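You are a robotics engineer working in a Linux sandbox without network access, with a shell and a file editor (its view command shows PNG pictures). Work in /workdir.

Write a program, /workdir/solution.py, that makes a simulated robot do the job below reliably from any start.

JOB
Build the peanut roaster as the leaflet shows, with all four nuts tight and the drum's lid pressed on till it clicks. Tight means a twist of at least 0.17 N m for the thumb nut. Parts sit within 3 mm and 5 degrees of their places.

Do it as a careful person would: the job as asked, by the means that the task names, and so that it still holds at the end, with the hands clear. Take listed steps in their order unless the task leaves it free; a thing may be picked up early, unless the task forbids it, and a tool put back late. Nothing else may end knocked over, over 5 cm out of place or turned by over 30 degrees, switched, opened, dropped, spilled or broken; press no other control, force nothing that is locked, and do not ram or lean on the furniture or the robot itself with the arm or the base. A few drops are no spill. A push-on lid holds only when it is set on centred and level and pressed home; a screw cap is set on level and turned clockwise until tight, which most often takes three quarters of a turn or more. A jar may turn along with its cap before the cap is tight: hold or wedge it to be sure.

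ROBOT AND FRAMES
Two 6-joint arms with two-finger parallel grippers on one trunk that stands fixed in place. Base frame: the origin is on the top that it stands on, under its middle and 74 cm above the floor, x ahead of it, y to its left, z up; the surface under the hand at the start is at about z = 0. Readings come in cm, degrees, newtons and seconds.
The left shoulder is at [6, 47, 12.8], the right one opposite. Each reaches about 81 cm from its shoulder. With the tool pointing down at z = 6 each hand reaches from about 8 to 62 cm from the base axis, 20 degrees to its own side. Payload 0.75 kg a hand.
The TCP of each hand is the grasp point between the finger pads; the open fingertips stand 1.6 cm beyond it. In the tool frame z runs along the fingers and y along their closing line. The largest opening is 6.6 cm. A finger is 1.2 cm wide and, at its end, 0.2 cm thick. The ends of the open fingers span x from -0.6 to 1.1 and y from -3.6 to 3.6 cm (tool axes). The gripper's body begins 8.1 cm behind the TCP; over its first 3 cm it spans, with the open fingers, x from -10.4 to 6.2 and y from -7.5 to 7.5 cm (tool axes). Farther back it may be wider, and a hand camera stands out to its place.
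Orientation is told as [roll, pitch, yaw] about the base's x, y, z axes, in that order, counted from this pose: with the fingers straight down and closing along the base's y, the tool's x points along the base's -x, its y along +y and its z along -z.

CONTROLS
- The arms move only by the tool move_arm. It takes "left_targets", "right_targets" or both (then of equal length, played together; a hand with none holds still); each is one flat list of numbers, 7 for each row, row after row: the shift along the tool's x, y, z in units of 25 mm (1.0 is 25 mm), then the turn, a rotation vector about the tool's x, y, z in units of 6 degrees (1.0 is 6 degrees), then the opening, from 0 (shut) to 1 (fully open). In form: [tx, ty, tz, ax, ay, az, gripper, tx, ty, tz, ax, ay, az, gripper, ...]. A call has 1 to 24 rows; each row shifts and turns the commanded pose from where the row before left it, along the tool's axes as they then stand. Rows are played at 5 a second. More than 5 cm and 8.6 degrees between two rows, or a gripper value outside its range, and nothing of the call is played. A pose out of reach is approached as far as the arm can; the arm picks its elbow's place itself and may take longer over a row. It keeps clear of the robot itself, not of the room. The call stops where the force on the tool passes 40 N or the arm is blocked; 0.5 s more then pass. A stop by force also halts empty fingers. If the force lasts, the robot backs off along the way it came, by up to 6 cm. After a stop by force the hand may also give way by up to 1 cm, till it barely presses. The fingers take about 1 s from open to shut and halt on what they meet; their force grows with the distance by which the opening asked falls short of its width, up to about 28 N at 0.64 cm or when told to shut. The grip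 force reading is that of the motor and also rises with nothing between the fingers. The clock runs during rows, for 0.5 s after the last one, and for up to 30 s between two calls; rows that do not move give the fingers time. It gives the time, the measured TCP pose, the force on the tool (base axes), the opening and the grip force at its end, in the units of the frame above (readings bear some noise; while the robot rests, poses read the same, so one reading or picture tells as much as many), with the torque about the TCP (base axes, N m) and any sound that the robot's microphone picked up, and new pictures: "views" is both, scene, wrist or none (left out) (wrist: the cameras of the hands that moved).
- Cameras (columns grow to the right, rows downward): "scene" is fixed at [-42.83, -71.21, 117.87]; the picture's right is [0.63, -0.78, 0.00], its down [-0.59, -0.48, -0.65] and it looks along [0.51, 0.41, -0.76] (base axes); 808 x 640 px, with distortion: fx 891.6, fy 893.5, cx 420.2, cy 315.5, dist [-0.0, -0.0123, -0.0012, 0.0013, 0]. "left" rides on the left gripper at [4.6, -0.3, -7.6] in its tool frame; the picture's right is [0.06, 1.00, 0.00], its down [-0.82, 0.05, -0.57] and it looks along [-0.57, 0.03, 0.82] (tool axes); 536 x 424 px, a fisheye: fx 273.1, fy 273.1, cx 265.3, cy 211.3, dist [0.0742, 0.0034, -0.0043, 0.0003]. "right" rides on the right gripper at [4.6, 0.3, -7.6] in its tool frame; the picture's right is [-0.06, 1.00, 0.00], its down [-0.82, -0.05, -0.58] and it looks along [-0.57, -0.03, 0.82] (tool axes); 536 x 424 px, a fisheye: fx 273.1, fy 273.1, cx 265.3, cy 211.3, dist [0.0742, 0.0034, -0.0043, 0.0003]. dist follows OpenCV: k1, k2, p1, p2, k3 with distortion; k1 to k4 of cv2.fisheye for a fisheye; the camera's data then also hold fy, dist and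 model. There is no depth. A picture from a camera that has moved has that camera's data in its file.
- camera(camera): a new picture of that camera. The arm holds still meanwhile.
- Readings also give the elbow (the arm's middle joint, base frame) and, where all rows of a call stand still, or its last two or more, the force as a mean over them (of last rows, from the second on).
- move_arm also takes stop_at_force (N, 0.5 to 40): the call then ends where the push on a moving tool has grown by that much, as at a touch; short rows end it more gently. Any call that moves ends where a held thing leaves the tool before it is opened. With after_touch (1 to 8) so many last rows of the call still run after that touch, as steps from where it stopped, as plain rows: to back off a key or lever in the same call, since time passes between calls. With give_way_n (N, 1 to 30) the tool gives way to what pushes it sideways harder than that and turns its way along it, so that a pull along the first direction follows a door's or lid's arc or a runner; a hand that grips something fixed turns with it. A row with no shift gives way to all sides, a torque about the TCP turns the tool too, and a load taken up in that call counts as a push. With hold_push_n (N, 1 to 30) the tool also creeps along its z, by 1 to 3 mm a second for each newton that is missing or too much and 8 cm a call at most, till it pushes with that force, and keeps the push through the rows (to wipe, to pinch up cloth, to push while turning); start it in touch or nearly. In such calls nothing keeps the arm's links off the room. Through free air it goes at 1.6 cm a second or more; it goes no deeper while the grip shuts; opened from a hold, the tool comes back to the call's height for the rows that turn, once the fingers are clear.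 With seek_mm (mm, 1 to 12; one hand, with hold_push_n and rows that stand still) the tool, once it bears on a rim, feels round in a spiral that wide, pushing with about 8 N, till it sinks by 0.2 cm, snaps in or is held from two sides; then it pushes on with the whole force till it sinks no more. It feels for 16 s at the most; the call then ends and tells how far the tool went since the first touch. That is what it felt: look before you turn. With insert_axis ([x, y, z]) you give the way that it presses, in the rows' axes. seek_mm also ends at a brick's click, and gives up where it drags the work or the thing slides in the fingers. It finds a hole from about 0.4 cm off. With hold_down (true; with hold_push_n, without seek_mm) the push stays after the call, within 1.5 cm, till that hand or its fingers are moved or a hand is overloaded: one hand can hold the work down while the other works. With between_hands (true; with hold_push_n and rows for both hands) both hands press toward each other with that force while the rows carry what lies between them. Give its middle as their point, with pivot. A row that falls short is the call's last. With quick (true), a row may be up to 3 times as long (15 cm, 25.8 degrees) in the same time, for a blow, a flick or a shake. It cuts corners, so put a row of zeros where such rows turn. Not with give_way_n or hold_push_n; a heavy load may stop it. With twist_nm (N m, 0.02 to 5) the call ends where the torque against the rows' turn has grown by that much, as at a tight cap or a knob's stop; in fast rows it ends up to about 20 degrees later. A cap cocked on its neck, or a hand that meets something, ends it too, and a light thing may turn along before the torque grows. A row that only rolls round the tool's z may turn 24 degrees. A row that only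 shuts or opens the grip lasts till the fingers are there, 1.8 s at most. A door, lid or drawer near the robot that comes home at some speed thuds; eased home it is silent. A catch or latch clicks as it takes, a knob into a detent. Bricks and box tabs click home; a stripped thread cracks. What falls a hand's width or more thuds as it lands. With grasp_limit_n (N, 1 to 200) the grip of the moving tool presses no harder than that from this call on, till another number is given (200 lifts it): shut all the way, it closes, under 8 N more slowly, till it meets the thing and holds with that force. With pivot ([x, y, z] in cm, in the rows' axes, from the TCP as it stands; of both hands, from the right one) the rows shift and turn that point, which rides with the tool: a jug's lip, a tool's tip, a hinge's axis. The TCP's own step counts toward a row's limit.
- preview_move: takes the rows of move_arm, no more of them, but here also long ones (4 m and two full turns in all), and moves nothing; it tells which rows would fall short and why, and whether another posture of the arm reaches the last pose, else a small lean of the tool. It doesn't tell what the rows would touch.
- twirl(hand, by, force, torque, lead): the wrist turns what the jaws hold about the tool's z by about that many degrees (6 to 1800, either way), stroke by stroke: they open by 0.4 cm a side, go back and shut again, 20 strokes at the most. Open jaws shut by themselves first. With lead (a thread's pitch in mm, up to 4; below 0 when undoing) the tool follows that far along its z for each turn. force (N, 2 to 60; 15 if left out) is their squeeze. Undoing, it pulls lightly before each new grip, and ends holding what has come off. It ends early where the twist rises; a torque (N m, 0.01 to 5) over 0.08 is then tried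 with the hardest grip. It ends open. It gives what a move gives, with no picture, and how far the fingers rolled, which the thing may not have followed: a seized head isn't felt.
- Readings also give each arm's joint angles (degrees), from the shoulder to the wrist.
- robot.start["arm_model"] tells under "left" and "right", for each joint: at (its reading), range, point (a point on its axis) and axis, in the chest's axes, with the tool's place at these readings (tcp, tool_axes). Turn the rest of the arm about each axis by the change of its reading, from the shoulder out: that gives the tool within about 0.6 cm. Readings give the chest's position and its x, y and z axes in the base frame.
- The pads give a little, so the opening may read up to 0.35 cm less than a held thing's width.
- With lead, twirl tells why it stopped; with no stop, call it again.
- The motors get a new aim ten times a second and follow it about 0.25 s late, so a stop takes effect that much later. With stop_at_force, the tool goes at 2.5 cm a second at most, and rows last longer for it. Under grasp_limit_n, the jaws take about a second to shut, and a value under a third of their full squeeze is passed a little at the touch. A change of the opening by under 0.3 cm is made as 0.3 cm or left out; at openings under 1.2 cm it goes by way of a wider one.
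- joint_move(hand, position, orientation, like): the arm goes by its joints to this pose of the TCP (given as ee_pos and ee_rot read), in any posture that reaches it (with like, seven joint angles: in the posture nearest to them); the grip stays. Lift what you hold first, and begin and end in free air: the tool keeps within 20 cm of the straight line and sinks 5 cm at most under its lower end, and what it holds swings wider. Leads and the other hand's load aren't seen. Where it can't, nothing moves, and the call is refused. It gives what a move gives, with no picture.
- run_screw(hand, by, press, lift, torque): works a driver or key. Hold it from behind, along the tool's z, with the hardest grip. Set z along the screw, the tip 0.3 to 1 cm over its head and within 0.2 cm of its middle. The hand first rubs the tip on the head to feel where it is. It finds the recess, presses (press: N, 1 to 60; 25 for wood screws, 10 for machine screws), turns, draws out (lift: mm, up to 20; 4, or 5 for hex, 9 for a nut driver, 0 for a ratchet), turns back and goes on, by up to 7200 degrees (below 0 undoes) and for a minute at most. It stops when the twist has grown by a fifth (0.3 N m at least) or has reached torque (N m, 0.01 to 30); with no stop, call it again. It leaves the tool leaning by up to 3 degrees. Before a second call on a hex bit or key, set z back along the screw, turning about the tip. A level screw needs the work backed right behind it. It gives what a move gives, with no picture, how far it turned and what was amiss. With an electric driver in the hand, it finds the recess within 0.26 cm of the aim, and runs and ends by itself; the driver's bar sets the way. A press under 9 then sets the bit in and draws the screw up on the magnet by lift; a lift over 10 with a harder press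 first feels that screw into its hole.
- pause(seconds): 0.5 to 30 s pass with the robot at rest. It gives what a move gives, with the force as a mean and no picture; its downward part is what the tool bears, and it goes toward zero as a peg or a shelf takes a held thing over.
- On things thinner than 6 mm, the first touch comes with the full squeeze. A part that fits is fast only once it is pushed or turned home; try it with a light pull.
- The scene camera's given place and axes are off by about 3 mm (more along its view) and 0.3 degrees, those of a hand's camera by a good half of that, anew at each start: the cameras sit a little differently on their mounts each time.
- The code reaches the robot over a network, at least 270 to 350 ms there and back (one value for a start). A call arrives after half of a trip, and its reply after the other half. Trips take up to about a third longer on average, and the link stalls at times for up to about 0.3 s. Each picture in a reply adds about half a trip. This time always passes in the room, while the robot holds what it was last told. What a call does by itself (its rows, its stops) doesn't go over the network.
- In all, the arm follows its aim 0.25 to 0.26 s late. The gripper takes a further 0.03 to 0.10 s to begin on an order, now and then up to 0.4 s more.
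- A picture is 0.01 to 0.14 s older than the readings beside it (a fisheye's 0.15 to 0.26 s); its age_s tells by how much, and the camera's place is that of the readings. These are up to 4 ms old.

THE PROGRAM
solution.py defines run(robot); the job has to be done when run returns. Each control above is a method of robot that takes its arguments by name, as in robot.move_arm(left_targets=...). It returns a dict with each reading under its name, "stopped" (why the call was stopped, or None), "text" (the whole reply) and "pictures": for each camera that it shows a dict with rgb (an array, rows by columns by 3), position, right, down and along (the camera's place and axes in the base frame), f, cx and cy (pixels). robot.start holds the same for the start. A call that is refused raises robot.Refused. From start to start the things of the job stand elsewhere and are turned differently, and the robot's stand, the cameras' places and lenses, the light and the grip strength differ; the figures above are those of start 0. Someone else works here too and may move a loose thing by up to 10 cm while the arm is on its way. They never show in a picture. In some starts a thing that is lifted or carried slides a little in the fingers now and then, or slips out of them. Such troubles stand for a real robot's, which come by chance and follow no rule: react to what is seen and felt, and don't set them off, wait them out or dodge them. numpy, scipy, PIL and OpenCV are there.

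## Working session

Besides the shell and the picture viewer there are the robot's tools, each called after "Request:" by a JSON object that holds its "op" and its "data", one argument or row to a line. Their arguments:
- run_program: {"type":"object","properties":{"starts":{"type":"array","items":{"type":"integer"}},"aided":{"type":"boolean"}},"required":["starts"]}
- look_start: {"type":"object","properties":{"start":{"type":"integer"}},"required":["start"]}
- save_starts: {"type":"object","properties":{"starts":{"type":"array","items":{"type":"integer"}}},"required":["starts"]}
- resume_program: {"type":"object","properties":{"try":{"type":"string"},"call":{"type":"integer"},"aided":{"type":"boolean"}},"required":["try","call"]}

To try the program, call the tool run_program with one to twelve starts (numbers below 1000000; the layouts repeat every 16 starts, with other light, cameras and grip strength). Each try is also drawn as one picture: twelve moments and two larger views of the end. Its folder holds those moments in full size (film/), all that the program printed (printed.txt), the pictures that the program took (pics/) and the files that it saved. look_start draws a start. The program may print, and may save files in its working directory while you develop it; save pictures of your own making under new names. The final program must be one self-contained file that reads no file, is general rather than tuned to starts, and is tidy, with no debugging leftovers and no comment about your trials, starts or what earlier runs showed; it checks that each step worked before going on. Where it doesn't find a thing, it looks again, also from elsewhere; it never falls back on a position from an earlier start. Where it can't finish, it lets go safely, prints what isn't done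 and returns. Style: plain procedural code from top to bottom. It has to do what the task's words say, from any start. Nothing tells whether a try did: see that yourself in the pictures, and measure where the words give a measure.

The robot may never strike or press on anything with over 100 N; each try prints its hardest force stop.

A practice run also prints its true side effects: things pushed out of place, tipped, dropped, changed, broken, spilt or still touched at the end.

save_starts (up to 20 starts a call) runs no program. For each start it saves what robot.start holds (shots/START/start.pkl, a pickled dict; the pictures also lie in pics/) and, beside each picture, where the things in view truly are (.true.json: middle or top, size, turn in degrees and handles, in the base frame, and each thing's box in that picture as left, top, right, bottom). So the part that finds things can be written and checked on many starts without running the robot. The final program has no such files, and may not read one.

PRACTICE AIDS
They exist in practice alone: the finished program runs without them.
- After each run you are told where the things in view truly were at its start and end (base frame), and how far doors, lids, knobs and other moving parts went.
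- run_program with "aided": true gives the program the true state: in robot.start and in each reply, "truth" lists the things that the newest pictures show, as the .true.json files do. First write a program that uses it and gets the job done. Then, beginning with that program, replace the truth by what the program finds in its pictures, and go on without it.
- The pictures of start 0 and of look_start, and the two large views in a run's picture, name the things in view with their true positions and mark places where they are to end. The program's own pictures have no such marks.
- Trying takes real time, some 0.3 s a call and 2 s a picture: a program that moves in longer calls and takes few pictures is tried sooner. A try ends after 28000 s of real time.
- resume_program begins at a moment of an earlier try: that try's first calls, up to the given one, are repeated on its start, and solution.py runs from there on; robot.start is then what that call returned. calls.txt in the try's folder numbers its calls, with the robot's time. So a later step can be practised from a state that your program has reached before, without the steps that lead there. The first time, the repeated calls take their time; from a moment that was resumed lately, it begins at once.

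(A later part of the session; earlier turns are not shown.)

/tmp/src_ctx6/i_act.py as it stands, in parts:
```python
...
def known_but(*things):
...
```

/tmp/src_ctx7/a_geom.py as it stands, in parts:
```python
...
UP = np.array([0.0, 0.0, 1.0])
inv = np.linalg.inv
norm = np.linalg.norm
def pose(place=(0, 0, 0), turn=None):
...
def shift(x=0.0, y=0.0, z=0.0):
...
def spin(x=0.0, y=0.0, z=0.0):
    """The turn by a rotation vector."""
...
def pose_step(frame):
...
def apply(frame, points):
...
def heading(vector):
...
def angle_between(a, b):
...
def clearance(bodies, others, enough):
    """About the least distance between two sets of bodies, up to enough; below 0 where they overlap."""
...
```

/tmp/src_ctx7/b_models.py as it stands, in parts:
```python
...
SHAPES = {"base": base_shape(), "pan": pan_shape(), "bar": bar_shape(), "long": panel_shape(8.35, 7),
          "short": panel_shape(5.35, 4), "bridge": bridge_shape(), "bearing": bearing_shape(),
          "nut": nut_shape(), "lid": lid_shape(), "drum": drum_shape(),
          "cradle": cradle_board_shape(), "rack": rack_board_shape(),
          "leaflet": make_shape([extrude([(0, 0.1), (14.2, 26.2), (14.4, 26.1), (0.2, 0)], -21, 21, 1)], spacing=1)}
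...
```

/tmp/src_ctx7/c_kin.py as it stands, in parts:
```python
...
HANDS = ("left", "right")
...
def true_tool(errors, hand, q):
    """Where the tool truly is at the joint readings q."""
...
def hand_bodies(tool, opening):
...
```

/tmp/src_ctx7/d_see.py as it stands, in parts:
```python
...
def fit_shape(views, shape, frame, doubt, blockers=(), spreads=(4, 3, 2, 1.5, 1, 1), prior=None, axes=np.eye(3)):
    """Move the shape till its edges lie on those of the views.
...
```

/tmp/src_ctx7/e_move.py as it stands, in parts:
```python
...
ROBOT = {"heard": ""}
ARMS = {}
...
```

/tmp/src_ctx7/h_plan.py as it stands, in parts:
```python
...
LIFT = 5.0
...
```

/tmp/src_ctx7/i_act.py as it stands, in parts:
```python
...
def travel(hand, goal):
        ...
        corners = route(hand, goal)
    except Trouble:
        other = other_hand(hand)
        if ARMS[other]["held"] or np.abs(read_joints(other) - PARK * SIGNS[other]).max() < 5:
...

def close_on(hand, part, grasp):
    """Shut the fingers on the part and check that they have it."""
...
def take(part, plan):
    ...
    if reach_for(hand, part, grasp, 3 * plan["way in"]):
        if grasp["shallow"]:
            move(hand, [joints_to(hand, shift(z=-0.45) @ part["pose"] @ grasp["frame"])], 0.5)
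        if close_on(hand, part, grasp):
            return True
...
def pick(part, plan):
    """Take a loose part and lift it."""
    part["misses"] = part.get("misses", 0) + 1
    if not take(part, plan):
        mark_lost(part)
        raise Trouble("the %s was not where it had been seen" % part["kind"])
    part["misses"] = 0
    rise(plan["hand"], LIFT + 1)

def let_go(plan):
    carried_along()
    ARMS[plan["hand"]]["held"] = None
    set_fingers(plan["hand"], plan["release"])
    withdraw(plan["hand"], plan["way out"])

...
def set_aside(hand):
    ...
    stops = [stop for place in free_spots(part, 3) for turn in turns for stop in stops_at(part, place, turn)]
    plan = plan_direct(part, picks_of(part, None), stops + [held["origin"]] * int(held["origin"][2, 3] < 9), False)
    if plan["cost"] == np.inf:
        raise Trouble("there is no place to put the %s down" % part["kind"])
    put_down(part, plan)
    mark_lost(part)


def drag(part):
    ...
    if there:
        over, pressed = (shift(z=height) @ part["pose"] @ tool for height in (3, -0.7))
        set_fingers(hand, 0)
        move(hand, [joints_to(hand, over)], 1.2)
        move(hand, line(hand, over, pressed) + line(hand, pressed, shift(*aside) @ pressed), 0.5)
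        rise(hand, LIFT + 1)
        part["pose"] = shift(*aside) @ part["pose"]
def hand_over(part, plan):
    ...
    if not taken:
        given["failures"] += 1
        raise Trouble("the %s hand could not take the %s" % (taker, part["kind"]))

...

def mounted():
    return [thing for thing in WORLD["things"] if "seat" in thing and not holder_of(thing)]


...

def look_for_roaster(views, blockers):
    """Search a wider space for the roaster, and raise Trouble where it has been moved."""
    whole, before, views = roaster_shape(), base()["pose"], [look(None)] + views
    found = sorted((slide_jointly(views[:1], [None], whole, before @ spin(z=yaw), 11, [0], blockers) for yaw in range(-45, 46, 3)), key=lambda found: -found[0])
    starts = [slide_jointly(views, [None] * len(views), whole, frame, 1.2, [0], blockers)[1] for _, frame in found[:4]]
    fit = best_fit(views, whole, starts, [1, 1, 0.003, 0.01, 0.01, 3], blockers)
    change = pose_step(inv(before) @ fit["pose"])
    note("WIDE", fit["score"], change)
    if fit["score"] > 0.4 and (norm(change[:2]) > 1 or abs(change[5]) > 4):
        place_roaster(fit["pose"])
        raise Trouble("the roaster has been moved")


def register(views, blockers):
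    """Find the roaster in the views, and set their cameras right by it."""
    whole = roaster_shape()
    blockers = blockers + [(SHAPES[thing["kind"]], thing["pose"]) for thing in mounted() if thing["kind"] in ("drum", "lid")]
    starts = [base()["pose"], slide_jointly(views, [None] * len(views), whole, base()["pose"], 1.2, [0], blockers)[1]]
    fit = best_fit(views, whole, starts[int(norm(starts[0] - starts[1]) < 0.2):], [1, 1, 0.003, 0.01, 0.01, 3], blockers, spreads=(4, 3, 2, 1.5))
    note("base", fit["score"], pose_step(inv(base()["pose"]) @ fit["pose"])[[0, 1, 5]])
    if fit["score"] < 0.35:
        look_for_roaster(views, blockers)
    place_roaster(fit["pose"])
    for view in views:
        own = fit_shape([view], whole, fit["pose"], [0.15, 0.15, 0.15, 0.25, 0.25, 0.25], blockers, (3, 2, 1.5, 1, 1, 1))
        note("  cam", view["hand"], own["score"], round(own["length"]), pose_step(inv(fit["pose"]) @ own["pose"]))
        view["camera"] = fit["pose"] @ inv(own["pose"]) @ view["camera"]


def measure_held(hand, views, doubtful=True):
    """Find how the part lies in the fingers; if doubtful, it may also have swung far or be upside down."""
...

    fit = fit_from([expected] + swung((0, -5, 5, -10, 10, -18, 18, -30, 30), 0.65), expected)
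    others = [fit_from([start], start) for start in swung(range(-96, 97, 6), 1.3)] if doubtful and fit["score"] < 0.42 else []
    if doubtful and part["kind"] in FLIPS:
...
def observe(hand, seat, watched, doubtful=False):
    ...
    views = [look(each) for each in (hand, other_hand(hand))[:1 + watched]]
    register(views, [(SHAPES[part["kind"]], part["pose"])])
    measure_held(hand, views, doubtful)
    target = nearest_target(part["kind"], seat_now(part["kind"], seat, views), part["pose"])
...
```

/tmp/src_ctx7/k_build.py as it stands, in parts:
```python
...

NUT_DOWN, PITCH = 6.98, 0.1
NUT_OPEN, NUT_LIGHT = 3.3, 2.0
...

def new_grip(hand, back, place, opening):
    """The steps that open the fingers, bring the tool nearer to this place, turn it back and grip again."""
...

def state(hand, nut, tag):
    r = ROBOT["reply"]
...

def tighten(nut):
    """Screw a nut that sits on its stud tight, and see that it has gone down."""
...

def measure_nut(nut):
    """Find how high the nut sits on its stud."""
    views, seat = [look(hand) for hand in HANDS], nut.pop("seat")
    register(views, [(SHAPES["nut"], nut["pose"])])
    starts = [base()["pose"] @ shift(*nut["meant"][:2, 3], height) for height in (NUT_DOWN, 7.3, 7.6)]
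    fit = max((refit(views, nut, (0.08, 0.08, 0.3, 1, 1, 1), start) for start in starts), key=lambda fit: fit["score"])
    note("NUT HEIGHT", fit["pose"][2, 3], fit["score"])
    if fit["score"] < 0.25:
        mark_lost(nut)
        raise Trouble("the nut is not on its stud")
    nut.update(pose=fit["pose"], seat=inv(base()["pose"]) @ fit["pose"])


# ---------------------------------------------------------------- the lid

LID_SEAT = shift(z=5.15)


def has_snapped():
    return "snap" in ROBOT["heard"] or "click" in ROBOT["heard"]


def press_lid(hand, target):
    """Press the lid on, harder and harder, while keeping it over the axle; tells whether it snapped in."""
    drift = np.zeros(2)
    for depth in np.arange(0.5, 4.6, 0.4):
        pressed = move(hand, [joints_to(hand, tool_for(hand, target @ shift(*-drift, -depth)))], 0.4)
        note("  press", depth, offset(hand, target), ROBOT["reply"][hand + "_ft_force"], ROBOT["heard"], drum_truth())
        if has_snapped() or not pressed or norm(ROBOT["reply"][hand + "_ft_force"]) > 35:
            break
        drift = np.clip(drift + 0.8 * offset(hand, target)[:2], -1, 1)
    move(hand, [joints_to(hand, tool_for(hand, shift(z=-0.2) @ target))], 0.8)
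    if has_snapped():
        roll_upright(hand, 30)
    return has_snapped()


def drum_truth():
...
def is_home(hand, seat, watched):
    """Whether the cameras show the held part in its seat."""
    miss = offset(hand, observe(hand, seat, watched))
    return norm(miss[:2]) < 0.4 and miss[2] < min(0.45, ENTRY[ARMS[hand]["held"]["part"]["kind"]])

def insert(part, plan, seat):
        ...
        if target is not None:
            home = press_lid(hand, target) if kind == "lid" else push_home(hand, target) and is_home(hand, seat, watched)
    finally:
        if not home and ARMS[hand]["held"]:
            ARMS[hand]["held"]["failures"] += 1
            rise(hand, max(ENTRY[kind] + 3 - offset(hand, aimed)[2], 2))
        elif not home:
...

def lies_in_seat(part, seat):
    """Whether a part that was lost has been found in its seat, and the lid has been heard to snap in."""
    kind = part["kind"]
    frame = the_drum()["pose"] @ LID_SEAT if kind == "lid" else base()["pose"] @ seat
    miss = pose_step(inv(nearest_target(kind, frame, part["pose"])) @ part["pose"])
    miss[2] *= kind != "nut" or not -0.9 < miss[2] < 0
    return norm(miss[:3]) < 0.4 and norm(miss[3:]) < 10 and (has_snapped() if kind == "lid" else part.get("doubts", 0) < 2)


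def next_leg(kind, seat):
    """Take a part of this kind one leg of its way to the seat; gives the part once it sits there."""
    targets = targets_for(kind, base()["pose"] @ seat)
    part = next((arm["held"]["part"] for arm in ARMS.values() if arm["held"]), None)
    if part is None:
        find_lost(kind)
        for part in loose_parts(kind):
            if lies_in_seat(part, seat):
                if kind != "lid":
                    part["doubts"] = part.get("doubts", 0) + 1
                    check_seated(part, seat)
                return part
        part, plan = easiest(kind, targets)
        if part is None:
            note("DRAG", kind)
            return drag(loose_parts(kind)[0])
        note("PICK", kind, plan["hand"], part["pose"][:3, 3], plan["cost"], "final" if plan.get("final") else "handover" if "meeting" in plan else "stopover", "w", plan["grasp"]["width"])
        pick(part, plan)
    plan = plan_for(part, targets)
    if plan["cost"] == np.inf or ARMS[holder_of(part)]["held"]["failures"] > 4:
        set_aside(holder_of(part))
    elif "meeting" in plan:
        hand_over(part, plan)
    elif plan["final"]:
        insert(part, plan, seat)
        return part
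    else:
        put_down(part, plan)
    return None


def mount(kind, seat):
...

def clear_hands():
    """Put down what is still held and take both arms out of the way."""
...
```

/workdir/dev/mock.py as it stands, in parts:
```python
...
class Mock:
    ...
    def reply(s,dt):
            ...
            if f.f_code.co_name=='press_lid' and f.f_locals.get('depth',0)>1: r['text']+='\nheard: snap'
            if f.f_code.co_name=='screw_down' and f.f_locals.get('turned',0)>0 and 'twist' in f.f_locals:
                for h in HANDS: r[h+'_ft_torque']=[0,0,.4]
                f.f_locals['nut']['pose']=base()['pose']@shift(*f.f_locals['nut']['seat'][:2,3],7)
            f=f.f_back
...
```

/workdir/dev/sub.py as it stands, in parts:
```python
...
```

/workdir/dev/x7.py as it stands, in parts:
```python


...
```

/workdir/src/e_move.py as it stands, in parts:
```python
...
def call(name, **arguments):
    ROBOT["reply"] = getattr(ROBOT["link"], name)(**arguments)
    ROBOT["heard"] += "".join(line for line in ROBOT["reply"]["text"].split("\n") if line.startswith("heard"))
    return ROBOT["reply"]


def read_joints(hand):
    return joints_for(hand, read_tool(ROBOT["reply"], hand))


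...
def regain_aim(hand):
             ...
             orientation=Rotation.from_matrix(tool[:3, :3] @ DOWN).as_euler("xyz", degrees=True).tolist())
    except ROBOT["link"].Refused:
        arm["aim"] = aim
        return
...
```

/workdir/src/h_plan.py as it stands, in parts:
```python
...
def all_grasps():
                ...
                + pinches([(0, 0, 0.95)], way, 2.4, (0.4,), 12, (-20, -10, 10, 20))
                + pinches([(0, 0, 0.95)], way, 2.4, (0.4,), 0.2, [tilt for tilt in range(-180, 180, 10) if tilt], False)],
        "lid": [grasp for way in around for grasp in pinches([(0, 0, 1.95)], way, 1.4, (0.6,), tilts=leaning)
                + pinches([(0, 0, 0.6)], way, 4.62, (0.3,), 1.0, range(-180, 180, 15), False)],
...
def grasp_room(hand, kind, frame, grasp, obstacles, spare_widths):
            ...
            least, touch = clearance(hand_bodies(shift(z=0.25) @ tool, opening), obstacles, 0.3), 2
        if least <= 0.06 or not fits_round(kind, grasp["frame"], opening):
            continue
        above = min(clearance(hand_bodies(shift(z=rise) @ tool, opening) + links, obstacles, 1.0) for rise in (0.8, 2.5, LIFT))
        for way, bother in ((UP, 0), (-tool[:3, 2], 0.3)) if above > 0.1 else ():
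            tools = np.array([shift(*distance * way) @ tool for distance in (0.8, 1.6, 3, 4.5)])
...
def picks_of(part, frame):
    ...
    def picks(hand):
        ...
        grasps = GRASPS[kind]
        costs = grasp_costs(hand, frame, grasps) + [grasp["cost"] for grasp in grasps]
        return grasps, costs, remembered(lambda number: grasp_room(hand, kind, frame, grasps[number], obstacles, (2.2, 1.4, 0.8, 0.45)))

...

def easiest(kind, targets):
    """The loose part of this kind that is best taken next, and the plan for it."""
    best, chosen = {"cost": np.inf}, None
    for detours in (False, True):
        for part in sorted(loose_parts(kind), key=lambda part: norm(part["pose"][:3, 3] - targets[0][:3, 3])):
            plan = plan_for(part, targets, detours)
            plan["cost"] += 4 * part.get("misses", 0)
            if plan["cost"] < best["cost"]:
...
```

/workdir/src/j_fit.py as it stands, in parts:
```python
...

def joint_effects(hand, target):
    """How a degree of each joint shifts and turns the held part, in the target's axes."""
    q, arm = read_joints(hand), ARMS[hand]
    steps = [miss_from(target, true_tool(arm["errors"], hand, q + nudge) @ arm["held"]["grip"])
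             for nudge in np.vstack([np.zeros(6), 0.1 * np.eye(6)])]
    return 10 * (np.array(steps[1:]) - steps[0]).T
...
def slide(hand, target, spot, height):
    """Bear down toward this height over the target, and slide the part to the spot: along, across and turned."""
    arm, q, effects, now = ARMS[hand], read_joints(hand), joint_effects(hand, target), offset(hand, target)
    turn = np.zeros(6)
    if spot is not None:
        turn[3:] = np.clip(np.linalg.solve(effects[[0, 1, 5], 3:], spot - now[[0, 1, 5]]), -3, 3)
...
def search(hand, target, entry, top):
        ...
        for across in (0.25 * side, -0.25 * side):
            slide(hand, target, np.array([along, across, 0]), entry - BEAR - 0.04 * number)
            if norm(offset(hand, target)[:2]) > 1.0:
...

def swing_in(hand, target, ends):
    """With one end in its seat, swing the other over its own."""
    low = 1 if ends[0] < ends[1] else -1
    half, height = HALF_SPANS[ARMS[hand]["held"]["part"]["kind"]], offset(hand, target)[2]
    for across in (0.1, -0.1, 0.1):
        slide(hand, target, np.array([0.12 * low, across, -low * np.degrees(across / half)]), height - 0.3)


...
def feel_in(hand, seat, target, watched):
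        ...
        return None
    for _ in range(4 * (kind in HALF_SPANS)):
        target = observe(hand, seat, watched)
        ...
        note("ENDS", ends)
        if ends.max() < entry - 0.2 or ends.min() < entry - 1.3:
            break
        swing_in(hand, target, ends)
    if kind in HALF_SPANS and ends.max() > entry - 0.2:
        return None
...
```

```bash
cd /workdir && cat > /tmp/edit1.py <<'EOF'
exec(open('dev/sub.py').read())
s=open('src/k_build.py').read()
a=s.index('def new_grip(');b=s.index('def state(')
s=s[:a]+'''def centre_on(hand, nut, height):
    """Look at the nut between the open fingers, and lean the wrist till the pads face its middle."""
    for _ in range(4):
        nut["pose"] = shift(z=height - nut["pose"][2, 3]) @ nut["pose"]
        if not look_at_part(hand, nut, [0.3, 0.3, 0.02, 1, 1, 1], 0.5):
            raise Trouble("the nut is not between the fingers")
        tool, turn = tool_now(hand), np.zeros(6)
        target = pose(nut["pose"][:3, 3] + 2.0 * UP - 0.25 * tool[:3, 0], tool[:3, :3])
        miss = miss_from(target, tool)[:3]
        state(hand, nut, "c")
        if norm(miss) > 1.2 or angle_between(tool[:3, 2], -UP) > 6:
            raise Trouble("the hand has strayed from the nut")
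        miss[2] *= abs(miss[2]) > 0.15
        if norm(miss) < 0.13:
            return
        turn[[1, 3, 4]] = np.linalg.solve(joint_effects(hand, target, np.eye(4))[:3, [1, 3, 4]], -0.8 * miss)
        work_wrist(hand, [(turn / 2, NUT_OPEN)] * 2)


def light_stroke(hand):
    """Turn the nut a quarter with a light grip; gives the wrist's roll and the twist at the end."""
    work_wrist(hand, [(-22.5 * ROLL, NUT_OPEN)] * 2 + [(0, NUT_LIGHT)] + [(22.5 * ROLL, NUT_LIGHT)] * 4)
    return 45, twist_now(hand)


def firm_stroke(hand):
    """Turn the nut in small steps with the hardest grip, no farther than till it is tight; gives the wrist's roll and the highest twist."""
    work_wrist(hand, [(-20 * ROLL, NUT_OPEN)] * 2 + [(0, 0)])
    if width_now(hand) < 1.8:
        raise Trouble("the fingers missed the nut")
    roll, twists = -40, [0]
    while roll < (30 if twists[-1] < 0.15 else 44) and twists[-1] < TIGHT:
        step = 15 if twists[-1] < 0.1 else 7 if twists[-1] < 0.2 else 4
        work_wrist(hand, [(step * ROLL, 0)])
        roll, twists = roll + step, twists + [twist_now(hand)]
    note("  firm", roll, np.array(twists), width_now(hand), ROBOT["heard"])
    return roll, max(twists)


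def screw_down(hand, nut, height):
    """Run the nut down from this height and draw it tight; tells whether two firm strokes in a row have found it so."""
    roll, twist, tight = 0, 0, 0
    for stroke in range(48):
        firm = height < NUT_DOWN + 0.9 * PITCH or twist > 0.15
        work_wrist(hand, [(0, NUT_OPEN)] * 2 + [(-roll / 3 * ROLL, NUT_OPEN)] * 3)
        if firm or stroke % 3 == 0:
            centre_on(hand, nut, height)
        roll, twist = firm_stroke(hand) if firm else light_stroke(hand)
        height, tight = max(height - PITCH / 4, NUT_DOWN), tight + 1 if firm and twist > 0.25 else 0
        if tight == 2:
            return True
    return False


'''+s[b:]
a=s.index('def tighten(');b=s.index('# ---------------------------------------------------------------- the lid')
s=s[:a]+'''def measure_nut(nut):
    """Find how high the nut sits on its stud."""
    views = [look(hand) for hand in HANDS]
    nut.pop("seat", None)
    register(views, [(SHAPES["nut"], nut["pose"])])
    starts = [base()["pose"] @ shift(*nut["meant"][:2, 3], height) for height in (NUT_DOWN, 7.3, NUT_UP)]
    fit = max((refit(views, nut, (0.08, 0.08, 0.3, 1, 1, 1), start) for start in starts), key=lambda fit: fit["score"])
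    note("NUT HEIGHT", fit["pose"][2, 3], fit["score"])
    if fit["score"] < 0.25:
        mark_lost(nut)
        raise Trouble("the nut is not on its stud")
    nut.update(pose=fit["pose"], seat=inv(base()["pose"]) @ fit["pose"], height=np.clip(fit["pose"][2, 3] - 0.1, NUT_DOWN, NUT_UP))


def tighten(nut):
    """Screw a nut that sits on its stud tight, and see that it has gone down."""
    hand, tool = turning_grasp(nut)
    make_way(hand, [joints_to(hand, tool)])
    ARMS[hand]["opening"] = NUT_OPEN
    travel(hand, joints_to(hand, shift(z=4.5) @ tool))
    try:
        if not reach_for(hand, nut, {"frame": inv(nut["pose"]) @ tool}, 3 * UP):
            raise Trouble("the fingers did not get round the nut")
        tight = screw_down(hand, nut, nut.pop("height", NUT_UP))
    finally:
        set_fingers(hand, NUT_OPEN)
        rise(hand, 6)
        measure_nut(nut)
    if nut["seat"][2, 3] > NUT_UP - 0.15:
        mark_lost(nut)
        nut["doubts"] = 2
        raise Trouble("the nut has not taken the thread")
    if not tight or nut["seat"][2, 3] > NUT_DOWN + 0.25:
        raise Trouble("the nut is not yet tight")


'''+s[b:]
a=s.index('def lies_in_seat(');b=s.index('def clear_hands(')
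s=s[:a]+'''def lies_in_seat(part, seat):
    """Whether a loose part near its seat is to be taken as sitting in it; the lid has to have been heard to snap in."""
    kind = part["kind"]
    frame = the_drum()["pose"] @ LID_SEAT if kind == "lid" else base()["pose"] @ seat
    miss = pose_step(inv(nearest_target(kind, frame, part["pose"])) @ part["pose"])
    screwed = kind == "nut" and -0.9 < miss[2] < -0.2
    miss[2] *= not screwed
    part["doubts"] = part.get("doubts", 0) + 1
    return norm(miss[:3]) < 0.4 and norm(miss[3:]) < 10 and (has_snapped() if kind == "lid" else screwed or part["doubts"] % 3 > 0)


def next_in_turn(kind, seat):
    """The loose parts to choose from: one that lies at the seat, else those on the roaster, else all of the kind."""
    find_lost(kind)
    places = [(part, apply(inv(base()["pose"]), middle_of(part))) for part in loose_parts(kind)]
    at_seat = [part for part, place in places if norm(place - apply(seat, SHAPES[kind]["middle"])) < 2.5]
    on_roaster = [part for part, place in places if np.all(np.abs(place[:2]) < [10.5, 7.5])]
    return at_seat or on_roaster or loose_parts(kind)


def next_leg(kind, seat):
    """Take a part of this kind one leg of its way to the seat; gives the part once it sits there."""
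    targets = targets_for(kind, base()["pose"] @ seat)
    part = next((arm["held"]["part"] for arm in ARMS.values() if arm["held"]), None)
    if part is None:
        parts = next_in_turn(kind, seat)
        if lies_in_seat(parts[0], seat):
            parts[0]["meant"] = seat
            if kind == "nut":
                measure_nut(parts[0])
            elif kind != "lid":
                check_seated(parts[0], seat)
            return parts[0]
        part, plan = easiest(parts, targets)
        if part is None:
            note("DRAG", kind)
            return drag(parts[0])
        note("PICK", kind, plan["hand"], part["pose"][:3, 3], plan["cost"], "final" if plan.get("final") else "handover" if "meeting" in plan else "stopover", "w", plan["grasp"]["width"])
        pick(part, plan)
    held = ARMS[holder_of(part)]["held"]
    plan = plan_for(part, targets) if part["kind"] == kind and held["failures"] < 5 else {"cost": np.inf}
    if plan["cost"] == np.inf:
        set_aside(holder_of(part))
    elif "meeting" in plan:
        hand_over(part, plan)
    elif plan["final"]:
        insert(part, plan, seat)
        return part
    else:
        put_down(part, plan)
    return None


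def mount(kind, seat):
    """Bring a part of this kind to the seat and make it fast, trying again after each mishap."""
    part, finish = None, {"nut": tighten, "drum": right_drum, "lid": settle_drum}.get(kind, lambda part: None)
    unseen = 0
    for _ in range(30):
        try:
            part = part if part and "seat" in part else next_leg(kind, seat)
            if part:
                return finish(part)
        except (Trouble, np.linalg.LinAlgError) as trouble:
            note("TROUBLE", trouble)
            dump()
            for arm in ARMS.values():
                if arm["held"]:
                    arm["held"]["failures"] += 1
            unseen += "to be seen" in str(trouble)
            if unseen > 1:
                raise
    raise Trouble("no %s could be fitted" % kind)


def plan_clearing(part):
    """A way to set a small part down in the open where the growing roaster would hinder the hand that takes it, else None."""
    kinds, seats = zip(*seats_in_order())
    turn = kinds.index(part["kind"])
    picks, cost, known = picks_of(part, part["pose"]), pick_cost(part, part["pose"]), WORLD["things"]
    WORLD["things"] = known + [{"kind": kind, "pose": base()["pose"] @ seat} for kind, seat in zip(kinds[:turn], seats)]
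    plan = {"cost": np.inf}
    if pick_cost(part, part["pose"]) > cost + 1.5:
        plan = plan_stopover(part, picks, targets_for(part["kind"], base()["pose"] @ seats[turn]))
    WORLD["things"] = known
    return plan if plan["cost"] < np.inf else None


def clear_round_base():
    """Move the small parts that lie too near the base, while it is still bare."""
    for part in known_but():
        for _ in range(2 if part["kind"] in ("nut", "bearing", "lid") else 0):
            try:
                find_lost(part["kind"])
                plan = plan_clearing(part) if not part.get("lost") and norm(middle_of(part) - base()["pose"][:3, 3]) < 24 else None
                if plan:
                    note("CLEAR", part["kind"], plan["hand"], part["pose"][:3, 3], plan["cost"], plan["target"][:3, 3])
                    pick(part, plan)
                    put_down(part, plan)
                break
            except Trouble as trouble:
                note("TROUBLE", trouble)
                clear_hands()


'''+s[b:]
open('src/k_build.py','w').write(s)
sub('k','NUT_DOWN, PITCH = 6.98, 0.1','NUT_UP, NUT_DOWN, PITCH = 7.6, 6.98, 0.1')
sub('k','''    miss = offset(hand, observe(hand, seat, watched))
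    return norm(miss[:2]) < 0.4 and miss[2] < min(0.45, ENTRY[ARMS[hand]["held"]["part"]["kind"]])''','''    miss = offset(hand, observe(hand, seat, watched))
    return norm(miss[:2]) < 0.4 and miss[2] < min(0.45, ENTRY[ARMS[hand]["held"]["part"]["kind"]])''')
sub('k','push_home(hand, target) and is_home(hand, seat, watched)','push_home(hand, target) and (kind in PANELS or is_home(hand, seat, watched))')
sub('k','''        if not home and ARMS[hand]["held"]:
            ARMS[hand]["held"]["failures"] += 1
''','''        if not home and ARMS[hand]["held"]:
''')
sub('k','''    let_go(plan)
    if kind != "lid":
        part["pose"] = target
''','''    let_go(plan)
    part.update(doubts=0, height=NUT_UP)
    if kind != "lid":
        part["pose"] = target
''')
sub('k','nut.pop("height", NUT_UP)','nut["height"]')
sub('i','''        given["failures"] += 1
''','')
# B
s=open('src/i_act.py').read()
a=s.index('def look_for_roaster(');b=s.index('def measure_held(')
s=s[:a]+'''def look_for_roaster(views, blockers):
    """Search a wider space for the roaster, with the scene camera too; gives its likeliest pose."""
    whole, before, views = roaster_shape(), base()["pose"], [look(None)] + views
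    found = sorted((slide_jointly(views[:1], [None], whole, before @ spin(z=yaw), 11, [0], blockers) for yaw in range(-45, 46, 3)), key=lambda found: -found[0])
    starts = [slide_jointly(views, [None] * len(views), whole, frame, 1.2, [0], blockers)[1] for _, frame in found[:4]]
    return best_fit(views, whole, starts, ON_TABLE, blockers)["pose"]


def register(views, blockers):
    """Find the roaster in the views, and set their cameras right by it; tells whether it has been moved."""
    whole, before = roaster_shape(), base()["pose"]
    blockers = blockers + [(SHAPES[thing["kind"]], thing["pose"]) for thing in mounted() if thing["kind"] in ("drum", "lid")]
    starts = [before, slide_jointly(views, [None] * len(views), whole, before, 1.2, [0], blockers)[1]]
    fit = best_fit(views, whole, starts[int(norm(starts[0] - starts[1]) < 0.2):], ON_TABLE, blockers, spreads=(4, 3, 2, 1.5))
    note("base", fit["score"], pose_step(inv(before) @ fit["pose"])[[0, 1, 5]])
    if fit["score"] < 0.45:
        wide = fit_shape(views, whole, look_for_roaster(views, blockers), ON_TABLE, blockers, (4, 3, 2, 1.5))
        note("WIDE", wide["score"], pose_step(inv(before) @ wide["pose"])[[0, 1, 5]])
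        fit = wide if wide["score"] > fit["score"] + 0.04 else fit
    place_roaster(fit["pose"])
    for view in views:
        own = fit_shape([view], whole, fit["pose"], [0.15, 0.15, 0.15, 0.25, 0.25, 0.25], blockers, (3, 2, 1.5, 1, 1, 1))
        note("  cam", view["hand"], own["score"], round(own["length"]), pose_step(inv(fit["pose"]) @ own["pose"]))
        view["camera"] = fit["pose"] @ inv(own["pose"]) @ view["camera"]
    change = pose_step(inv(before) @ fit["pose"])
    return norm(change[:2]) > 2 or abs(change[5]) > 8


'''+s[b:]
open('src/i_act.py','w').write(s)
sub('i','''

def mounted():''','''
ON_TABLE = [1, 1, 0.003, 0.01, 0.01, 3]


def mounted():''')
sub('i','''    register(views, [(SHAPES[part["kind"]], part["pose"])])
    measure_held(hand, views, doubtful)''','''    if register(views, [(SHAPES[part["kind"]], part["pose"])]):
        raise Trouble("the roaster has been moved")
    measure_held(hand, views, doubtful)''')
# C
sub('i','''    fit = fit_from([expected] + swung((0, -5, 5, -10, 10, -18, 18, -30, 30), 0.65), expected)
''','''    steady, slid = fit_from([expected], expected), fit_from(swung((0, -5, 5, -10, 10, -18, 18, -30, 30), 0.65), expected)
    fit = slid if slid["score"] > steady["score"] + 0.03 else steady
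''')
# D
sub('j','''def joint_effects(hand, target):
    """How a degree of each joint shifts and turns the held part, in the target's axes."""
    q, arm = read_joints(hand), ARMS[hand]
    steps = [miss_from(target, true_tool(arm["errors"], hand, q + nudge) @ arm["held"]["grip"])
             for nudge in np.vstack([np.zeros(6), 0.1 * np.eye(6)])]''','''def joint_effects(hand, target, grip):
    """How a degree of each joint shifts and turns what is held in this grip, in the target's axes."""
    q = read_joints(hand)
    steps = [miss_from(target, true_tool(ARMS[hand]["errors"], hand, q + nudge) @ grip) for nudge in np.vstack([np.zeros(6), 0.1 * np.eye(6)])]''')
sub('j','''    arm, q, effects, now = ARMS[hand], read_joints(hand), joint_effects(hand, target), offset(hand, target)
    turn = np.zeros(6)
''','''    arm, q, now = ARMS[hand], read_joints(hand), offset(hand, target)
    effects, turn = joint_effects(hand, target, arm["held"]["grip"]), np.zeros(6)
''')
sub('j','entry - BEAR - 0.04 * number)','entry - BEAR - 0.1 * number)')
sub('j','''def swing_in(hand, target, ends):
    """With one end in its seat, swing the other over its own."""
    low = 1 if ends[0] < ends[1] else -1
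''','''def swing_in(hand, target, ends, bear):
    """With one end in its seat, swing the other over its own; rock a part that lies level, and bear on it harder."""
    low = np.sign(ends[1] - ends[0]) * (abs(ends[1] - ends[0]) > 0.25)
''')
sub('j','height - 0.3)\n','height - (bear if low else max(bear, 0.8)))\n')
sub('j','for _ in range(4 * (kind in HALF_SPANS)):','for number in range(5 * (kind in HALF_SPANS)):')
sub('j','''        if ends.max() < entry - 0.2 or ends.min() < entry - 1.3:
            break
        swing_in(hand, target, ends)
''','''        if ends.max() < entry - 0.2 or ends.min() < entry - 1.3 or number == 4:
            break
        swing_in(hand, target, ends, 0.3 + 0.25 * number)
''')
# E, G
sub('i','''def close_on(hand''','''def press_down(hand, tool, depth, force):
    """Lower the hand in small steps, from this pose and by so much at the most, till it bears with this force; gives the pose asked last."""
    free = ROBOT["reply"][hand + "_ft_force"][2]
    for _ in range(round(depth / 0.15)):
        tool = shift(z=-0.15) @ tool
        move(hand, [joints_to(hand, tool)], 0.5)
        note("  press", tool_now(hand)[2, 3] - tool[2, 3], ROBOT["reply"][hand + "_ft_force"][2] - free)
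        if ROBOT["reply"][hand + "_ft_force"][2] > free + force:
            break
    return tool


def close_on(hand''')
sub('i','''        if grasp["shallow"]:
            move(hand, [joints_to(hand, shift(z=-0.45) @ part["pose"] @ grasp["frame"])], 0.5)
''','''        if grasp["shallow"] and part["kind"] in PANELS:
            press_down(hand, part["pose"] @ grasp["frame"], 0.6, 5)
''')
sub('i','''        over, pressed = (shift(z=height) @ part["pose"] @ tool for height in (3, -0.7))
        set_fingers(hand, 0)
        move(hand, [joints_to(hand, over)], 1.2)
        move(hand, line(hand, over, pressed) + line(hand, pressed, shift(*aside) @ pressed), 0.5)
''','''        over, near = (shift(z=height) @ part["pose"] @ tool for height in (3, 0.45))
        set_fingers(hand, 0)
        move(hand, [joints_to(hand, over)], 1.2)
        move(hand, line(hand, over, near), 0.8)
        pressed = press_down(hand, near, 1.35, 6)
        move(hand, line(hand, pressed, shift(*aside) @ pressed), 0.5)
''')
sub('h','''        if least <= 0.06 or not fits_round(kind, grasp["frame"], opening):
            continue
        above = min(clearance(hand_bodies(shift(z=rise) @ tool, opening) + links, obstacles, 1.0) for rise in (0.8, 2.5, LIFT))
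        for way, bother in ((UP, 0), (-tool[:3, 2], 0.3)) if above > 0.1 else ():''','''        closing = hand_bodies(shift(z=0.125 * touch) @ tool, grasp["width"] + 0.2)
        if least <= 0.06 or not fits_round(kind, grasp["frame"], opening) or clearance(closing, obstacles, 0.05) <= 0:
            continue
        aboves = [clearance(hand_bodies(shift(z=rise) @ tool, opening) + links, obstacles, 1.0) for rise in (0.8, 2.5, LIFT)]
        above, touch = min(aboves), touch + 6 * (aboves[-1] < 0.8)
        for way, bother in ((UP, 0), (-tool[:3, 2], 0.3)) if above > 0.1 else ():''')
# F
sub('h','''[tilt for tilt in range(-180, 180, 10) if tilt], False)],''','''[tilt for tilt in range(-180, 180, 10) if tilt], False)]
        + pinches([(0, 0, 0.75)], z_axis, 1.5, (0.55,), 0.5, final=False),''')
# H
sub('h','''        costs = grasp_costs(hand, frame, grasps) + [grasp["cost"] for grasp in grasps]
''','''        costs, tools = grasp_costs(hand, frame, grasps) + [grasp["cost"] for grasp in grasps], frame @ np.array([grasp["frame"] for grasp in grasps])
        for missed in part.get("misses", []):
            costs += 1.5 * (norm((tools - missed)[:, :3] * [1, 1, 1, 0.2], axis=(1, 2)) < 0.7)
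''')
sub('h','''def easiest(kind, targets):
    """The loose part of this kind that is best taken next, and the plan for it."""''','''def easiest(parts, targets):
    """The part that is best taken next, and the plan for it."""''')
sub('h','sorted(loose_parts(kind), key=','sorted(parts, key=')
sub('h','plan["cost"] += 4 * part.get("misses", 0)','plan["cost"] += 2 * len(part.get("misses", []))')
sub('i','''part["misses"] = part.get("misses", 0) + 1
''','''part.setdefault("misses", []).append(part["pose"] @ plan["grasp"]["frame"])
''')
sub('i','part["misses"] = 0','part["misses"] = []')
# I
sub('i','''    plan = plan_direct(part, picks_of(part, None), stops + [held["origin"]] * int(held["origin"][2, 3] < 9), False)
    if plan["cost"] == np.inf:
        raise Trouble("there is no place to put the %s down" % part["kind"])
    put_down(part, plan)
    mark_lost(part)
''','''    stops += [held["origin"]] * int(held["origin"][2, 3] < 9)
    for height in (0, 0.5, 1.0) if stops else ():
        plan = plan_direct(part, picks_of(part, None), [shift(z=height) @ stop for stop in stops], False)
        if plan["cost"] < np.inf:
            put_down(part, plan)
            mark_lost(part)
            return
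    raise Trouble("there is no place to put the %s down" % part["kind"])
''')
# J
sub('e','''    ROBOT["reply"] = getattr(ROBOT["link"], name)(**arguments)
''','''    try:
        ROBOT["reply"] = getattr(ROBOT["link"], name)(**arguments)
    except ROBOT["link"].Refused as refusal:
        for hand in HANDS:
            if hand + "_targets" in arguments:
                lose_aim(hand)
        raise Trouble("the robot refused: %s" % refusal) from refusal
''')
sub('e','''    except ROBOT["link"].Refused:
        arm["aim"] = aim''','''    except Trouble:
        arm["aim"] = aim''')
sub('dev/x7.py','''    try:
''','''    try:
        if len(mounted()) == 1:
            clear_round_base()
''')
sub('dev/mock.py','''            if f.f_code.co_name=='screw_down' and f.f_locals.get('turned',0)>0 and 'twist' in f.f_locals:
                for h in HANDS: r[h+'_ft_torque']=[0,0,.4]
                f.f_locals['nut']['pose']=base()['pose']@shift(*f.f_locals['nut']['seat'][:2,3],7)''','''            if f.f_code.co_name=='firm_stroke' and f.f_locals.get('roll',-99)>0:
                for h in HANDS: r[h+'_ft_torque']=[0,0,.4]''')
EOF
python /tmp/edit1.py && dev/mk.sh dev/x7.py && time python dev/mock.py 0 | tail -5; grep -c . /tmp/mock/notes.txt; grep -E "TROUBLE|CLEAR|PICK|NUT H" /tmp/mock/notes.txt | cut -c1-150
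```

```text
2880 solution.py
a92f91ab59 bas0.00 lea0.84 rac0.65 cra0.74 lon0.76 lon0.75 sho0.76 sho0.74 dru0.72 pan0.93 bri0.95 bri0.93 lid0.82 bea0.87 bea0.85 nut0.89 nut0.86 nut0.85 nut0.82 bar0.83 bar0.98 bar0.94 bar0.91
real 63 cpu 80
678
[1 1s] PICK pan left [32.04 45.1   0.76] 0.60 final w 0.30
[25 46s] PICK bar right [ 34.67 -18.69   0.08] 1.72 final w 0.80
[49 80s] PICK bar right [ 23.14 -18.57   0.  ] 0.56 final w 0.80
[73 109s] PICK bar right [ 19.86 -35.24   0.05] 2.26 final w 0.80
[97 140s] PICK bar right [ 25.79 -44.41   0.92] 1.41 final w 0.80
[121 174s] PICK long right [ 41.37 -22.65   1.06] 0.89 final w 0.30
[145 208s] PICK long right [ 41.38 -26.44   1.09] 0.56 final w 0.30
[168 240s] PICK short right [ 42.38 -30.24   1.11] 3.32 final w 0.30
[193 281s] PICK short right [ 42.41 -33.92   0.92] 0.29 final w 0.30
[217 313s] PICK bridge right [ 42.63 -40.72   1.16] 2.28 final w 4.14
[241 346s] PICK bridge right [ 27.87 -55.27   0.13] 0.39 final w 1.36
[264 376s] PICK nut right [17.78  8.17 -0.06] 0.50 final w 2.40
[373 526s] NUT HEIGHT 6.98 0.75
[373 526s] PICK nut left [25.28 16.72  0.95] 6.40 stopover w 2.40
[385 543s] PICK nut right [16.  -0.5  0. ] 0.21 final w 2.40
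[493 690s] NUT HEIGHT 6.98 0.75
[493 690s] PICK nut left [16.92 20.8  -0.09] 0.63 final w 2.40
[601 837s] NUT HEIGHT 6.98 0.75
[601 837s] PICK nut left [14.34 31.62 -0.1 ] 7.04 stopover w 2.40
[613 854s] PICK nut left [16.  4.  0.] 0.26 final w 2.40
[720 994s] NUT HEIGHT 6.98 0.75
[720 994s] PICK bearing left [29.9  13.67  1.  ] 7.19 stopover w 2.20
[732 1011s] PICK bearing right [16. -5.  0.] 0.34 final w 2.20
[754 1045s] PICK bearing left [34.5  16.8   0.94] 0.50 final w 2.20
[776 1074s] PICK drum left [45.81 29.82  7.91] 1.89 final w 4.06
[798 1104s] PICK lid right [42.81  0.1   0.04] 1.37 final w 1.40
real	1m4.551s
user	1m19.952s
sys	0m0.495s
```

```bash
cd /workdir && cat dev/plan.py; ls /tmp/cal | head -40; ls cache | head -20; ls cache | wc -l
```

```text
exec(open('/workdir/dev/load.py').read())
t0=time.time()
for f in('f_survey','g_find','h_plan'): exec(open(f'/workdir/src/{f}.py').read())
def desc(p,frame):
    if p['cost']==np.inf: return 'NONE'
    h=p['hand'];t=frame@p['grasp']['frame'];s='%s c%.1f w%.1f o%.1f lean%.0f'%(h[0],p['cost'],p['grasp']['width'],p['opening'] or 0,angle_between(t[:3,2],-UP))
    if 'meeting' in p: return s+' HANDOVER z%.0f'%p['meeting'][2,3]
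    t=p['target']@p['grasp']['frame'];return s+'>%.0f'%angle_between(t[:3,2],-UP)+('' if p['final'] else ' STOP')+(' tilt%.0f'%angle_between(p['target'][:3,2],UP) if p['target'][2,2]<.99 else '')
def chain(part,T,p=None,legs=5):
    s='';kind=part['kind']
    for leg in range(legs):
        p=plan_for(part,T) if leg or p is None else p;s+=desc(p,part['pose'])+'; '
        for h in HANDS: ARMS[h]['held']=None
        if p['cost']==np.inf or p.get('final'): break
        if 'meeting' in p: part['pose']=p['meeting'];ARMS[other_hand(p['hand'])]['held']=dict(p['taken'],part=part,grip=inv(p['taken']['frame']),failures=0)
        else:
            up,rests=STOPOVERS[kind];t=p['target']
            part['pose']=resting(kind,spin(z=heading(t[:3,0])),apply(t,SHAPES[kind]['middle']),0) if t[2,2]>rests[up-1][2,2]-.01 else t
    for h in HANDS: ARMS[h]['held']=None
    return s,bool(p.get('final'))
def setup(st):
    for t in world(st): pass
    B,V=calibrated(st);W=world(st);WORLD["things"]=W;[t.update(pose=squared(t["kind"],t["pose"])) for t in W];WORLD['wall']=60 if st in(0,3,11) else 65;W[0]['seat']=np.eye(4);return B
if __name__=='__main__' and 'LIB' not in globals():
  print('load',time.time()-t0,{k:len(v) for k,v in GRASPS.items()})
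  for st in map(int,sys.argv[1:]):
    B=setup(st);out=[]
    for kind,seat in seats_in_order():
        T=targets_for(kind,B@seat);t0=time.time()
        part,p=easiest(kind,T);part=part or loose_parts(kind)[0];s=kind+'%s: '%('' if part['pose'][2,2]>.99 else '<%d'%angle_between(part['pose'][:3,2],UP))+chain(part,T,p)[0]
        part['pose']=T[0];part['seat']=seat
        if time.time()-t0>10: s+='%.0fs'%(time.time()-t0)
        out.append(s)
    print(st,'\n  '.join(out) if os.environ.get('V') else ' | '.join(o for o in out if 'NONE' in o or o[-1]=='s' or o.count(';')>2 or 'HAND' in o or 'tilt' in o or '<' in o),flush=True)
0.pkl
1.pkl
10.pkl
11.pkl
2.pkl
3.pkl
4.pkl
5.pkl
6.pkl
7.pkl
8.pkl
9.pkl
w0.pkl
w1.pkl
w10.pkl
w11.pkl
w2.pkl
w3.pkl
w4.pkl
w5.pkl
w6.pkl
w7.pkl
w8.pkl
w9.pkl
3be883ea6b.pkl
93927d0bf3.pkl
a92f91ab59.pkl
de8c1e3441.pkl
e8d63d6c41.pkl
edbd7daa29.pkl
st_0036483fcea4.pkl
st_02c91c4a362e.pkl
st_04bcb39f96a7.pkl
st_06a0f8cd3397.pkl
st_06f941ed0b7b.pkl
st_0de1149ca640.pkl
st_0e746796c9af.pkl
st_13784e67b798.pkl
st_143e2d2d8f71.pkl
st_1476020a61f9.pkl
st_1716cf9ad05d.pkl
st_1f68abc22555.pkl
st_246af2fb54ab.pkl
st_266f470e3de3.pkl
61
```

```bash
cd /workdir && exec 2>&1; python - <<'EOF'
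exec(open('dev/sub.py').read())
sub('dev/plan.py',"part,p=easiest(kind,T);","part,p=easiest(loose_parts(kind),T);")
sub('dev/plan.py',"""    B=setup(st);out=[]
""","""    B=setup(st);out=[]
    for part in known_but():
        if part['kind'] in('nut','bearing','lid') and norm(middle_of(part)-B[:3,3])<24:
            t0=time.time();p=plan_clearing(part)
            if p:
                out.append('CLEAR<%d %s %s %s %.0fs'%(angle_between(part['pose'][:3,2],UP),part['kind'],np.round(apply(inv(B),middle_of(part)),0),desc(p,part['pose']),time.time()-t0))
                up,rests=STOPOVERS[part['kind']];t=p['target']
                part['pose']=resting(part['kind'],spin(z=heading(t[:3,0])),apply(t,SHAPES[part['kind']]['middle']),0) if t[2,2]>rests[up-1][2,2]-.01 else t
""")
sub('dev/plan.py',"""def desc(""","""_s=open('/workdir/src/k_build.py').read();exec(_s[_s.index('def plan_clearing'):_s.index('def clear_round_base')])
def base(): return WORLD['things'][0]
def desc(""")
EOF
(OMP_NUM_THREADS=1 python dev/plan.py 0 1 2 3 4 5 > /tmp/p1.txt 2>&1 &) ; OMP_NUM_THREADS=1 timeout 560 python dev/plan.py 6 7 8 9 10 11 > /tmp/p2.txt 2>&1; sleep 5; cat /tmp/p1.txt /tmp/p2.txt
```

```text
load 0.9462406635284424 {'bar': 1356, 'pan': 180, 'bridge': 264, 'bearing': 226, 'nut': 1008, 'lid': 888, 'drum': 770, 'long': 366, 'short': 454}
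0 
1 bar<11: r c0.7 w0.8 o3.0 lean12>0;  | bar<98: r c8.2 w2.0 o4.2 lean39 HANDOVER z15; l c0.5 w0.8 o0.0 lean41>0;  | short: r c9.2 w0.3 o2.5 lean45 HANDOVER z14; l c0.6 w0.3 o0.0 lean36>15; 
2 short: r c9.2 w0.3 o2.5 lean45 HANDOVER z14; l c0.6 w0.3 o0.0 lean45>15;  | bridge<92: r c6.1 w4.1 o6.3 lean47>45;  | lid<14: l c0.9 w1.4 o3.6 lean7>20; 
3 bar<81: r c11.2 w1.6 o3.0 lean8 HANDOVER z15; l c0.6 w0.8 o0.0 lean51>0; 21s | nut<48: l c13.0 w2.4 o4.6 lean17>60 STOP; l c0.3 w2.4 o4.6 lean0>0;  | bearing<18: l c1.5 w2.2 o4.4 lean3>15; 
4 bar<11: r c0.9 w0.8 o3.0 lean11>0; 
5 short: r c9.2 w0.3 o2.5 lean45 HANDOVER z14; l c0.5 w0.3 o0.0 lean45>15; 
load 0.9267492294311523 {'bar': 1356, 'pan': 180, 'bridge': 264, 'bearing': 226, 'nut': 1008, 'lid': 888, 'drum': 770, 'long': 366, 'short': 454}
6 CLEAR<45 nut [-11.  -3.   1.] l c2.0 w2.4 o4.6 lean26>20 STOP 7s | short: r c9.3 w0.3 o2.5 lean45 HANDOVER z14; l c0.6 w0.3 o0.0 lean47>15; 
7 bar<92: r c8.1 w2.0 o4.2 lean15 HANDOVER z15; l c0.6 w0.8 o0.0 lean35>0; 12s | short: r c9.2 w0.3 o2.5 lean45 HANDOVER z14; l c0.7 w0.3 o0.0 lean45>15;  | lid<14: l c1.2 w1.4 o3.6 lean7>20; 
8 bar<93: r c8.3 w1.6 o3.8 lean3 HANDOVER z15; l c0.5 w0.8 o0.0 lean51>0;  | short: r c9.1 w0.3 o2.5 lean45 HANDOVER z14; l c0.6 w0.3 o0.0 lean45>15;  | bearing<90: l c11.0 w2.2 o4.4 lean30>60 STOP; l c0.5 w2.2 o4.4 lean0>0;  | drum<55: l c3.4 w4.1 o6.3 lean38>30; 
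9 bar<9: r c1.2 w0.8 o3.0 lean8>15;  | nut<43: l c10.7 w2.4 o2.9 lean30>30 STOP; l c0.2 w2.4 o4.6 lean0>0;  | drum<56: l c6.9 w4.1 o6.3 lean3>0 tilt60;  | lid<13: l c1.2 w1.4 o3.6 lean7>20; 
10 bar<13: r c1.7 w0.8 o3.0 lean9>15;  | bar<11: r c4.1 w0.8 o3.0 lean19>30;  | short: r c9.3 w0.3 o2.5 lean45 HANDOVER z14; l c0.6 w0.3 o0.0 lean45>15;  | nut<57: l c10.7 w2.4 o4.6 lean18>50 STOP tilt20; l c0.2 w2.4 o4.6 lean0>0; 
11 bar<11: r c2.0 w0.8 o3.0 lean5>15;  | nut<89: l c23.3 w2.4 o3.8 lean18>58 STOP tilt42; r c7.2 w2.4 o4.6 lean22>20 STOP; l c0.3 w2.4 o4.6 lean0>0;  | drum<54: l c7.6 w4.1 o6.3 lean20>17 tilt60; 
```

```bash
cd /workdir && for s in 1 2 3; do grep -E "CHECKPOINT.*(bridge|nut)" runs/020_start$s/notes.txt; done; sed -n 1,3p runs/020_start1/calls.txt | cut -c1-200; grep -n "pause" runs/020_start2/calls.txt | sed -n 10,12p | cut -c1-120; cat dev/t.sh; cat dev/n.sh
```

```text
[415 710s] CHECKPOINT ('done', 'bridge')
[444 755s] CHECKPOINT ('done', 'bridge')
[621 1080s] CHECKPOINT ('done', 'bridge')
[647 1125s] CHECKPOINT ('done', 'bridge')
[490 888s] CHECKPOINT ('done', 'bridge')
[516 934s] CHECKPOINT ('done', 'bridge')
[701 1364s] CHECKPOINT ('done', 'nut')
[903 1786s] CHECKPOINT ('done', 'nut')
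[1002 1997s] CHECKPOINT ('done', 'nut')
1 2.7 s move_arm
2 6.2 s move_arm
3 6.5 s camera
621:621 1080.4 s pause
647:647 1124.9 s pause
#!/bin/sh
# one line per event
for r in "$@"; do echo "== $r"; grep -E "PICK|TROUBLE|RESULT|STOPPED|REFUSED|FOUND|NUT H|LID|\] t[0-9]" /workdir/runs/$r/notes.txt | sed -E 's/ +/ /g; s/\[ /[/g; s/ \]/]/g' | awk '{k=$0; sub(/^\[[0-9]+ [0-9]+s\]/,"",k); if(!(k in seen)) print; seen[k]=1}' | cut -c1-${W:-110}; done
#!/bin/sh
# notes of a run between two call numbers, compact
awk -v a=$2 -v b=$3 '{n=substr($1,2)+0; if(n>=a&&n<=b) print}' /workdir/runs/$1/notes.txt | grep -vE "${X:-cam (left|right)|\] base }" | sed -E 's/ +/ /g; s/\[ /[/g; s/ \]/]/g; s/ aim-q.*dq \[[^]]*\]//; s/([ [-])0\./\1./g' | cut -c1-${W:-130}
```

Request:
{"op": "resume_program", "data": {
  "try": "020_start1",
  "call": 444,
  "aided": true
}}

```text
start 1: the program ran to its end; ended at 2139 s after 807 calls; force stops 2, the hardest at 50 N; side effects: none; picture: runs/021_start1/film.png
truly, at the start (base frame, cm): roaster base middle [30.6, 2.9, 4.1], turned -89.0 degrees; ash pan middle [36.0, 47.9, 1.9], turned -93.0 degrees; grate bar middle [23.7, -39.4, 2.0], turned -20.0 degrees; grate bar middle [27.4, -14.4, 1.7], turned 61.0 degrees; grate bar middle [15.3, -14.7, 1.0], turned -50.0 degrees; grate bar middle [19.9, -30.8, 1.2], turned -41.0 degrees; long side panel middle [42.0, -17.5, 3.6], turned 0.0 degrees; short end panel middle [43.0, -25.1, 3.6], turned 0.0 degrees; red bridge middle [33.7, -48.8, 3.0], turned 66.0 degrees; brass bearing middle [15.8, 25.4, 1.4], turned 145.0 degrees; long side panel middle [42.0, -21.3, 3.6], turned 0.0 degrees; short end panel middle [43.0, -28.9, 3.6], turned 0.0 degrees; red bridge middle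 [46.0, -34.3, 4.0], turned -96.0 degrees; brass bearing middle [35.2, 22.0, 2.4], turned -90.0 degrees; roasting drum middle [46.5, 31.9, 7.6], turned -90.0 degrees; thumb nut middle [19.4, 45.2, 0.8], turned -115.0 degrees
truly, at the end (base frame, cm): roaster base middle [30.7, 3.0, 4.1], turned -89.0 degrees; ash pan middle [30.7, 3.0, 2.0], turned 91.0 degrees; grate bar middle [30.7, 4.6, 3.0], turned -179.0 degrees; grate bar middle [30.9, -1.8, 3.0], turned 1.0 degrees; grate bar middle [30.9, 1.4, 3.0], turned -179.0 degrees; grate bar middle [30.7, 7.7, 3.0], turned -179.0 degrees; long side panel middle [36.5, 3.2, 3.6], turned 91.0 degrees; short end panel middle [30.5, 11.7, 3.6], turned 1.0 degrees; red bridge middle [30.9, -5.8, 9.2], turned 91.0 degrees; brass bearing middle [30.6, 11.8, 11.4], turned -89.0 degrees; long side panel middle [24.9, 2.9, 3.6], turned 91.0 degrees; short end panel middle [30.9, -5.8, 3.6], turned 1.0 degrees; red bridge middle [30.6, 11.9, 9.2], turned 91.0 degrees; brass bearing middle [31.0, -5.8, 11.4], turned -89.0 degrees; roasting drum middle [30.9, -0.2, 11.1], turned -89.0 degrees; thumb nut middle [24.7, 11.7, 7.7], turned -170.0 degrees
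real 2732 cpu 118
```

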